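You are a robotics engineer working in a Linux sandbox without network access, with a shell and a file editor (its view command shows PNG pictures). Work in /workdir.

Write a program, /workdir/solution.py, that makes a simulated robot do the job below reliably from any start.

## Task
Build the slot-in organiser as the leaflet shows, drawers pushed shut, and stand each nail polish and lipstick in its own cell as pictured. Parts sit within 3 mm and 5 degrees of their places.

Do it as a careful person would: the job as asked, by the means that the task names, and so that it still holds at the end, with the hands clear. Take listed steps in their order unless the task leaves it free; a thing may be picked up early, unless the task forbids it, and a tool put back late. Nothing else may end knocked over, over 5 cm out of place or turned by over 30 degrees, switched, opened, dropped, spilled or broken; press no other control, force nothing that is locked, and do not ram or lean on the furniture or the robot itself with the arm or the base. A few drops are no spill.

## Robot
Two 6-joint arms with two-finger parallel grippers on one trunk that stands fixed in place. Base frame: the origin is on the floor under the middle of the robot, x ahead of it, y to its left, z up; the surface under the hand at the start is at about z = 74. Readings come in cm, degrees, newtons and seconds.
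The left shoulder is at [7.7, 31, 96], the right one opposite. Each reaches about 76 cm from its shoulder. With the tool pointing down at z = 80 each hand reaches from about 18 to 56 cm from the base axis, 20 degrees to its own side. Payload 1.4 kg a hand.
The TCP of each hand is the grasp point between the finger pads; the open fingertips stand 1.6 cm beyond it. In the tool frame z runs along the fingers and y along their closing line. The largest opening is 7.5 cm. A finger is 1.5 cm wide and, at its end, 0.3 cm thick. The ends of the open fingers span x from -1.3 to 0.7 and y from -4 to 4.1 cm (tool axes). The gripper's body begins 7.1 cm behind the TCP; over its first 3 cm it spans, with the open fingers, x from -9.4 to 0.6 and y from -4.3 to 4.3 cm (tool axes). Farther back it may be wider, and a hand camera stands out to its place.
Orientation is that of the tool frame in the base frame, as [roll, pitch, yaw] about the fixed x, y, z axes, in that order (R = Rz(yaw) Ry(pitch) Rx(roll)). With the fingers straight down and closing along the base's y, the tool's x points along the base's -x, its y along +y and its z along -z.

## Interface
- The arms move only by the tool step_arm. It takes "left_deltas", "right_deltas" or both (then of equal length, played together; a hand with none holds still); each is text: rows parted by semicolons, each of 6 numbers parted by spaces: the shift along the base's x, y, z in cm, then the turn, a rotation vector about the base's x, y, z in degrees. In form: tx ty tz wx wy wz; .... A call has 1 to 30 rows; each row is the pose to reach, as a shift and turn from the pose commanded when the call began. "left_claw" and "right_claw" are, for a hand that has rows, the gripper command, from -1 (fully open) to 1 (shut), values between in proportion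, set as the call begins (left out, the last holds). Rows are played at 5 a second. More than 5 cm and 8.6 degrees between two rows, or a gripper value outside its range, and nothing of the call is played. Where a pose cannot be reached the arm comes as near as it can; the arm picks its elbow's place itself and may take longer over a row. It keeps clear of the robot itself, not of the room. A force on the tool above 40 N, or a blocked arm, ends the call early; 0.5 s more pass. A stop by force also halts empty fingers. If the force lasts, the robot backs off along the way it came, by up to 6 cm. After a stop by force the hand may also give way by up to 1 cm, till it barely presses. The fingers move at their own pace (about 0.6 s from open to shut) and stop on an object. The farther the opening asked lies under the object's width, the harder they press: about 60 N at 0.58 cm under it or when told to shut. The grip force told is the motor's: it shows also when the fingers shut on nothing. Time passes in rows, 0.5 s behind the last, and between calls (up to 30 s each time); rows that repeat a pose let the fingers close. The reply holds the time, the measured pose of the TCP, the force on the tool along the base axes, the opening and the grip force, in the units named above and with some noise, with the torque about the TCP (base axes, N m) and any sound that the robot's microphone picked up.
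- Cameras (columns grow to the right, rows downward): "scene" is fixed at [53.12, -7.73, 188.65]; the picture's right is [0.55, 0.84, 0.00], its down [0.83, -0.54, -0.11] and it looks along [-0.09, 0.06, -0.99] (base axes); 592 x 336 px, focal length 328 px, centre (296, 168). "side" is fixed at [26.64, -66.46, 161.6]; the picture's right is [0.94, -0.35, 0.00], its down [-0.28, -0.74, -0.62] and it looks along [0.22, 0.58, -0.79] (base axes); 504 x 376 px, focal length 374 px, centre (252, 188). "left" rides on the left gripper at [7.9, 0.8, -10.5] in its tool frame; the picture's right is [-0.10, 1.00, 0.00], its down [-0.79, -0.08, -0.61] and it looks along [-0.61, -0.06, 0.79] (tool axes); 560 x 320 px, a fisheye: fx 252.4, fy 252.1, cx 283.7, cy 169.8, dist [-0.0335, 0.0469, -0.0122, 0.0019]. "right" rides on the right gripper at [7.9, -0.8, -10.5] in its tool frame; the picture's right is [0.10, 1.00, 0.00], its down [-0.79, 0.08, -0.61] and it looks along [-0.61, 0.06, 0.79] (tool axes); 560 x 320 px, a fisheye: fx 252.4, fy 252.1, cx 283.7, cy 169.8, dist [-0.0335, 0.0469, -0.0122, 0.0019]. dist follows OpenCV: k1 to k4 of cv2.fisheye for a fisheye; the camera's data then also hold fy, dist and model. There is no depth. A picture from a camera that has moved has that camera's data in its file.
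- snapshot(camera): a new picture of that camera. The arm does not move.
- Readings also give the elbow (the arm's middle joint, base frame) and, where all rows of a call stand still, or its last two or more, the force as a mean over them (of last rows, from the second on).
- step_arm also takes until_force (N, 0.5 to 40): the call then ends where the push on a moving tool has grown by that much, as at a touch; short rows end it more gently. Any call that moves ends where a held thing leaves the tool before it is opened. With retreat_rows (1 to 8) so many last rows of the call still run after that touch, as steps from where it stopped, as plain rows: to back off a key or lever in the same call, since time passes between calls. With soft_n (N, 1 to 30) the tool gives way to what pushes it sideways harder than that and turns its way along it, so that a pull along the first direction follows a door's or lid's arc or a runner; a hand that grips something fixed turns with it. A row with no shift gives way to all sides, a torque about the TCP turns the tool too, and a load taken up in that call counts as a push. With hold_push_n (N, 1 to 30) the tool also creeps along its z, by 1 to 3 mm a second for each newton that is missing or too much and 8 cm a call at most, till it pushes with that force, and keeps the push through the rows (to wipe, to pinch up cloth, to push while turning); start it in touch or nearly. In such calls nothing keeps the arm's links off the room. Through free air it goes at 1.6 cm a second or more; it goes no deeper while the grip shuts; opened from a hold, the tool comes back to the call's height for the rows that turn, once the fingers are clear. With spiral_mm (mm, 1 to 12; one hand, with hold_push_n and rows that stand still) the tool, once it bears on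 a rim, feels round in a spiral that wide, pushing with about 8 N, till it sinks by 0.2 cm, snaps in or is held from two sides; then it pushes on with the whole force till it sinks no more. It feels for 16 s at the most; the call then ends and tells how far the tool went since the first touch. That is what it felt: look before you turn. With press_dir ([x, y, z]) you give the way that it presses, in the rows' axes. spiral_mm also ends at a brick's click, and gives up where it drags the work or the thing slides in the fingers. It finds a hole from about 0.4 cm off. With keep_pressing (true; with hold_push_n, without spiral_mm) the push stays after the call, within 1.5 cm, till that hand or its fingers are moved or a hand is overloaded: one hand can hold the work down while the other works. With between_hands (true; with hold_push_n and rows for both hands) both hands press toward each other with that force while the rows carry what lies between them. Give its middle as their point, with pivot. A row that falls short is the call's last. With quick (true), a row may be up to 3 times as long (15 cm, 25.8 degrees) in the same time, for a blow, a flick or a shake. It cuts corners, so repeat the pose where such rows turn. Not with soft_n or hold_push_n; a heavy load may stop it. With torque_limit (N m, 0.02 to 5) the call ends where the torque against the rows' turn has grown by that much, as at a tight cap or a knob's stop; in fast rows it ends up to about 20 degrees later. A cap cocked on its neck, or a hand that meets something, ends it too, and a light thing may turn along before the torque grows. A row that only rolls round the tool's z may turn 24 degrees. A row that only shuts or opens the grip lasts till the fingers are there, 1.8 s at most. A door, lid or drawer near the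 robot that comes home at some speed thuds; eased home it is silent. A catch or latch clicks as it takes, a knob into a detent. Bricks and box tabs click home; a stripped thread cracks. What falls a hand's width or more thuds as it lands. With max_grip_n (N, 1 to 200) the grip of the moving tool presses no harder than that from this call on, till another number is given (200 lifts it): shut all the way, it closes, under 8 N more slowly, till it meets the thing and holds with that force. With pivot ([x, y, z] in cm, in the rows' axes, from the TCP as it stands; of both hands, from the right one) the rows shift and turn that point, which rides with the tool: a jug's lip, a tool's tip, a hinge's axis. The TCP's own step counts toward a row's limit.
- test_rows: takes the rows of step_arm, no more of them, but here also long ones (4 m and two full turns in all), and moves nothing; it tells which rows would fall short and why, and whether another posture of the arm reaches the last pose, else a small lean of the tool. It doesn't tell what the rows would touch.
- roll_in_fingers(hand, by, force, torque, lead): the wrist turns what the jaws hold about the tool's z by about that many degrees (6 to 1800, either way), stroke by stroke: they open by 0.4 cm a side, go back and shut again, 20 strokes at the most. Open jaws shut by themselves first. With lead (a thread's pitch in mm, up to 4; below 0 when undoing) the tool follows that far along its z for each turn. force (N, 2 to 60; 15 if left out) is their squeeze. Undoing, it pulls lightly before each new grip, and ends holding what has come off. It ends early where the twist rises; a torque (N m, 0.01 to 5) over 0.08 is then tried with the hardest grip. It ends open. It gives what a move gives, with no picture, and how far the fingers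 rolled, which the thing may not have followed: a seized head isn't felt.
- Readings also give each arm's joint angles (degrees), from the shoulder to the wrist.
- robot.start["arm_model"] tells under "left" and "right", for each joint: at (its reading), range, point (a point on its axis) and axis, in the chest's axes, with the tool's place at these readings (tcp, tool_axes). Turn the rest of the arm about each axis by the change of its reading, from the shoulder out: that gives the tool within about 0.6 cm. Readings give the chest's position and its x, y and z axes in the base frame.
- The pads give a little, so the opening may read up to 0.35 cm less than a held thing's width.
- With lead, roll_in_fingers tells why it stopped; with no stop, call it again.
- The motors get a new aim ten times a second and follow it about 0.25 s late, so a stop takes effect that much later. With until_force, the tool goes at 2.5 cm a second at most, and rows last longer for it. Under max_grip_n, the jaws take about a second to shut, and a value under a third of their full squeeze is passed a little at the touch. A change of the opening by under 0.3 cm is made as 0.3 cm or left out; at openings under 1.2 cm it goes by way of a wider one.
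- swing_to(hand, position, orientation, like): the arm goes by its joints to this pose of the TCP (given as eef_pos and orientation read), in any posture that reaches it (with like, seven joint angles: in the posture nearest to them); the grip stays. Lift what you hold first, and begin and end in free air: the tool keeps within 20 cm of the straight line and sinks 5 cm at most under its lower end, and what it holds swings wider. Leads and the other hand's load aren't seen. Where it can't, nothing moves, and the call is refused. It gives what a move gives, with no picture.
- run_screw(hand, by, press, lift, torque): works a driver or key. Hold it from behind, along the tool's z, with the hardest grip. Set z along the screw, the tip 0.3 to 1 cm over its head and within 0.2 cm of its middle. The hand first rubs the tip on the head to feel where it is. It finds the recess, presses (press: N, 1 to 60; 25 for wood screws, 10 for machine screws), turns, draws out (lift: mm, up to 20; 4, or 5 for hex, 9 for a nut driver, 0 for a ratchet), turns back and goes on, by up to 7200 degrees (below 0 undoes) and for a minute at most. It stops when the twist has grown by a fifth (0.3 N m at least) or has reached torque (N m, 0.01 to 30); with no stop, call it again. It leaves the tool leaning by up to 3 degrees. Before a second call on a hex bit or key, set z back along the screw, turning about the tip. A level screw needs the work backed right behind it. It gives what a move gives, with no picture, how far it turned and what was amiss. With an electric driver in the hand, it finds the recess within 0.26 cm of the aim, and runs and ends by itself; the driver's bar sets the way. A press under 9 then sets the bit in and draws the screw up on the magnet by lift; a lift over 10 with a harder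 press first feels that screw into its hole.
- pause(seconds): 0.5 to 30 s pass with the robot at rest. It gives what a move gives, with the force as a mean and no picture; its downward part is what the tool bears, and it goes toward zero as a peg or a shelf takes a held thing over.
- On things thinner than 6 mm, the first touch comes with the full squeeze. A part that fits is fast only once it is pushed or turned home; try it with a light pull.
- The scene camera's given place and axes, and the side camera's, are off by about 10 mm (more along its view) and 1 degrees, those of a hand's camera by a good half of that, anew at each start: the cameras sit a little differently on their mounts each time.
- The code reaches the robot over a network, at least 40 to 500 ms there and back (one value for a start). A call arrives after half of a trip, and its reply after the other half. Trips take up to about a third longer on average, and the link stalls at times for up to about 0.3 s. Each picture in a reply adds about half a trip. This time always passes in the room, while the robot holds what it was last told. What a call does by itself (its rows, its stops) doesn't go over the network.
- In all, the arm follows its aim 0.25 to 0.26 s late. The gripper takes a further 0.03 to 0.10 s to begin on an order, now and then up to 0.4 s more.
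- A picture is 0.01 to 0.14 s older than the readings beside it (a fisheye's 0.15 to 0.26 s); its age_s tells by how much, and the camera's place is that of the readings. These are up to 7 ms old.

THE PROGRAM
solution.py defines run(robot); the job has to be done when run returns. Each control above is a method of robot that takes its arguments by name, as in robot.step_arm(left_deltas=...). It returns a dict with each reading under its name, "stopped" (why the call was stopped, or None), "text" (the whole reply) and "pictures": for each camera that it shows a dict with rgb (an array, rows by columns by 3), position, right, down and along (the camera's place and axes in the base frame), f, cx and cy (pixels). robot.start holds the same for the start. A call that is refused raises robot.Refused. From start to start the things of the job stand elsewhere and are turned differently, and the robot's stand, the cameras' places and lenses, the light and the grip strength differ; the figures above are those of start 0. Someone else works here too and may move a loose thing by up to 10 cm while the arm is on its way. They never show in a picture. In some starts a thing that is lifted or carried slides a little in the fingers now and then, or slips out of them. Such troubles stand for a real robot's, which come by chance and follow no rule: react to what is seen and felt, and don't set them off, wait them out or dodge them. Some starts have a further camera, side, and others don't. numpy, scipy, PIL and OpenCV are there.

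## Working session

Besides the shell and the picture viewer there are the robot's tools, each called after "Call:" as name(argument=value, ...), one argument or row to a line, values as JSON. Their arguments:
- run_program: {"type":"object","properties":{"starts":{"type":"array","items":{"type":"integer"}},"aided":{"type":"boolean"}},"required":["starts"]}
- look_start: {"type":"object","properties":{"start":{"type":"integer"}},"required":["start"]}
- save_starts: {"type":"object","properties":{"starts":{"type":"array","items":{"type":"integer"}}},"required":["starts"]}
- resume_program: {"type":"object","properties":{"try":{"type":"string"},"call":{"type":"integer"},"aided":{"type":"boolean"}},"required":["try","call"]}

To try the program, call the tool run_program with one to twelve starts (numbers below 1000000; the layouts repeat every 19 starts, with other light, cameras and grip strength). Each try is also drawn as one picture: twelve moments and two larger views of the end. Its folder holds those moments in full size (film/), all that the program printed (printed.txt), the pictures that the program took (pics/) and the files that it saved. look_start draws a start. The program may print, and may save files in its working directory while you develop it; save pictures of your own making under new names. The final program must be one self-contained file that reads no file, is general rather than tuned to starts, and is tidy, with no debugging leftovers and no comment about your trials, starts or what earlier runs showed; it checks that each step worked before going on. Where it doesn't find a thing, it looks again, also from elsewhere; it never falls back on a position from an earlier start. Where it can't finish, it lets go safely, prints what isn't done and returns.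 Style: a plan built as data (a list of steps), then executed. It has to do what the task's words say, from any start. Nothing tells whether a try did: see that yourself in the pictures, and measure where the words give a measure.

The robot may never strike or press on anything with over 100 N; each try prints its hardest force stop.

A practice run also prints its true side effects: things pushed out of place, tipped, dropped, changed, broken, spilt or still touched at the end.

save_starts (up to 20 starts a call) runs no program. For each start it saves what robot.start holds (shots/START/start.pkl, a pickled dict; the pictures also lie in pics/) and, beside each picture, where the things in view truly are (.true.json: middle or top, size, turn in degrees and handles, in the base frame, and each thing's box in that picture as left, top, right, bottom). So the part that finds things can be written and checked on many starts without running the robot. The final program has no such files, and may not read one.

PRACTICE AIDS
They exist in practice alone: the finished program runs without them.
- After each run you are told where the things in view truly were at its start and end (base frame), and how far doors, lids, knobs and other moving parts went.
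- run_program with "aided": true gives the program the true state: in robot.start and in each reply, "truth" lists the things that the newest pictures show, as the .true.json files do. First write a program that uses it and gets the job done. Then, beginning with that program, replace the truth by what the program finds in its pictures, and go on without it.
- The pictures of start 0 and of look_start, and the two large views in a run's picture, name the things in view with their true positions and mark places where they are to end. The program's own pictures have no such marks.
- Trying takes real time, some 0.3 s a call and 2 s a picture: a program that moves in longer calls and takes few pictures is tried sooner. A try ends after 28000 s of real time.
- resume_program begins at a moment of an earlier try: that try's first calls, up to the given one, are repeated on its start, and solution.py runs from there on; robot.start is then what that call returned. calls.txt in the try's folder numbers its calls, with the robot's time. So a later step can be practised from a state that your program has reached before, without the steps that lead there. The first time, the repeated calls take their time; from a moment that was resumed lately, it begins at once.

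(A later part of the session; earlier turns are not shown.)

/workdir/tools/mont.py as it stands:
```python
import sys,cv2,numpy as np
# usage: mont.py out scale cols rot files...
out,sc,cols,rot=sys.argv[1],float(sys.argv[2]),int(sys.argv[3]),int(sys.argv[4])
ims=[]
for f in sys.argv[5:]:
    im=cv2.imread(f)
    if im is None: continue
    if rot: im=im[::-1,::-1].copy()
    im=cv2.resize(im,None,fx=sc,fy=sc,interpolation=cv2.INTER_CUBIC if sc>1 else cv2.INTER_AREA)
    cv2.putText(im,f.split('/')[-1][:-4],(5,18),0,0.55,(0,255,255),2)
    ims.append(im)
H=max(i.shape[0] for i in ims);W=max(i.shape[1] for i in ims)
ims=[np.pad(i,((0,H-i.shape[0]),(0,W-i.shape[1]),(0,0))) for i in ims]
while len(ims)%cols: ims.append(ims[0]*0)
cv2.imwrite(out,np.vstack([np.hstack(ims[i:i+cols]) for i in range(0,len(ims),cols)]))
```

```bash
cd /workdir && ls runs/011_start13 runs/011_start13/pics; cat runs/011_start13/dev.txt; cd runs/011_start13; python3 /workdir/tools/mont.py /workdir/v/a.png 0.6 3 0 L*.jpg pics/*scene.png
```

```text
runs/011_start13:
L0005.jpg
L0007.jpg
L0009.jpg
L0011.jpg
L0013.jpg
calls.txt
dev.txt
film
film.png
log.pkl
pics
printed.txt
solution.py
state_survey.txt

runs/011_start13/pics:
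000_left.json
000_left.png
000_right.json
000_right.png
000_scene.json
000_scene.png
000_side.json
000_side.png
004_scene.json
004_scene.png
007_left.json
007_left.png
010_right.json
010_right.png
013_right.json
013_right.png
016_right.json
016_right.png
018_right.json
018_right.png
    c1 t3 l n10 at[21.1 42.5 103.1] off[0.11 -0.03 0.03 0.1 -0.2 -0.1] F[1 -0 -0] w7.50/0 
    c2 t6 r n10 at[20.9 -42.4 103.2] off[0.01 0.10 0.08 -0.1 -0.2 0.1] F[0 -0 0] w7.50/0 
  find rack 1.72 [55.8 15.3 74.0] yaw 90 tilt 0
  find tray 1.47 [57.6 -49.7 74.0] yaw 84 tilt 0
  find deck 1.45 [66.8 -50.6 74.5] yaw 86 tilt 0
  find base 1.87 [49.1 -22.5 74.0] yaw 152 tilt 0
  find first drawer 1.65 [55.0 -55.6 74.5] yaw 82 tilt 0
  find second drawer 1.57 [55.3 -44.3 74.5] yaw -2 tilt 0
  find teal polish 1.49 [44.9 -51.2 74.5] yaw -0 tilt 0
  find yellow polish 1.65 [47.2 -38.3 74.5] yaw -0 tilt 0
  find blue polish 1.58 [41.0 -40.5 74.0] yaw 0 tilt 0
  find green polish 1.55 [45.6 -45.7 74.5] yaw 0 tilt 0
  find red lipstick 1.94 [44.9 18.3 74.5] yaw -0 tilt 0
  find pink lipstick 1.85 [54.2 1.0 74.0] yaw 0 tilt 0
  find purple lipstick 1.53 [41.7 5.5 74.5] yaw -0 tilt 0
  find orange lipstick 1.65 [40.9 29.3 74.0] yaw -0 tilt 0
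    c4 t12 l n18 at[43.4 16.2 98.7] off[0.06 0.09 -0.20 0.1 0.2 -0.2] F[-2 1 0] w7.50/0 
  find rack 1.08 [57.0 15.7 74.0] yaw 90 tilt 0
  L5 0.2s l[-0.06 -0.07 0.47 0.9 0.9 0.6] | rac 0.80/33 bacpan 0.82/20 lefsid 0.96/28 rigsid 0.88/18 londiv 0.92/15 lefdiv 1.00/12 rigdiv 0.88/9 middiv 0.96/17
    c6 t18 r n19 at[55.6 -42.2 94.7] off[-0.10 -0.04 0.05 0.1 -0.1 0.2] F[-1 -1 1] w7.50/0 
  find deck 1.35 [66.0 -50.2 74.5] yaw 80 tilt 0
  L7 0.1s r[0.07 -0.32 -0.71 1.5 0.7 -0.1] | dec 0.91/177
  facing deck 81 0.00
  facing deck -99 0.20
    c8 t23 r n16 at[36.7 -18.4 92.6] off[0.18 0.20 0.17 0.2 -0.4 0.1] F[1 -1 -1] w7.50/0 
  find base 1.36 [50.4 -23.2 74.0] yaw 148 tilt 0
  L9 0.1s r[0.02 -0.04 0.27 -1.1 -1.2 0.0] | bas 0.67/178
  facing base 147 -0.13
  facing base -33 0.35
    c10 t29 r n19 at[48.3 -54.0 92.6] off[-0.04 0.02 -0.04 -0.0 0.1 0.2] F[-1 1 0] w7.50/0 
  find first drawer 1.61 [54.7 -54.6 74.5] yaw 79 tilt 0
  L11 0.1s r[0.03 0.00 -0.14 0.6 -0.4 0.3] | firdra 0.94/58
  facing first drawer 79 0.00
  facing first drawer 169 -0.20
  facing first drawer -101 0.80
  facing first drawer -11 -0.20
    c12 t33 r n12 at[49.7 -36.1 91.0] off[0.03 -0.05 -0.12 0.3 -0.0 0.2] F[-0 -0 1] w7.50/0 
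  find second drawer 1.54 [56.7 -43.6 74.5] yaw 81 tilt 0
  L13 0.1s r[-0.09 0.05 0.31 -0.5 -0.3 -0.1] | secdra 0.99/63
  facing second drawer 80 -0.31
  facing second drawer 170 -0.20
  facing second drawer -100 0.80
  facing second drawer -10 -0.20
== survey call 13 cpu 8
```

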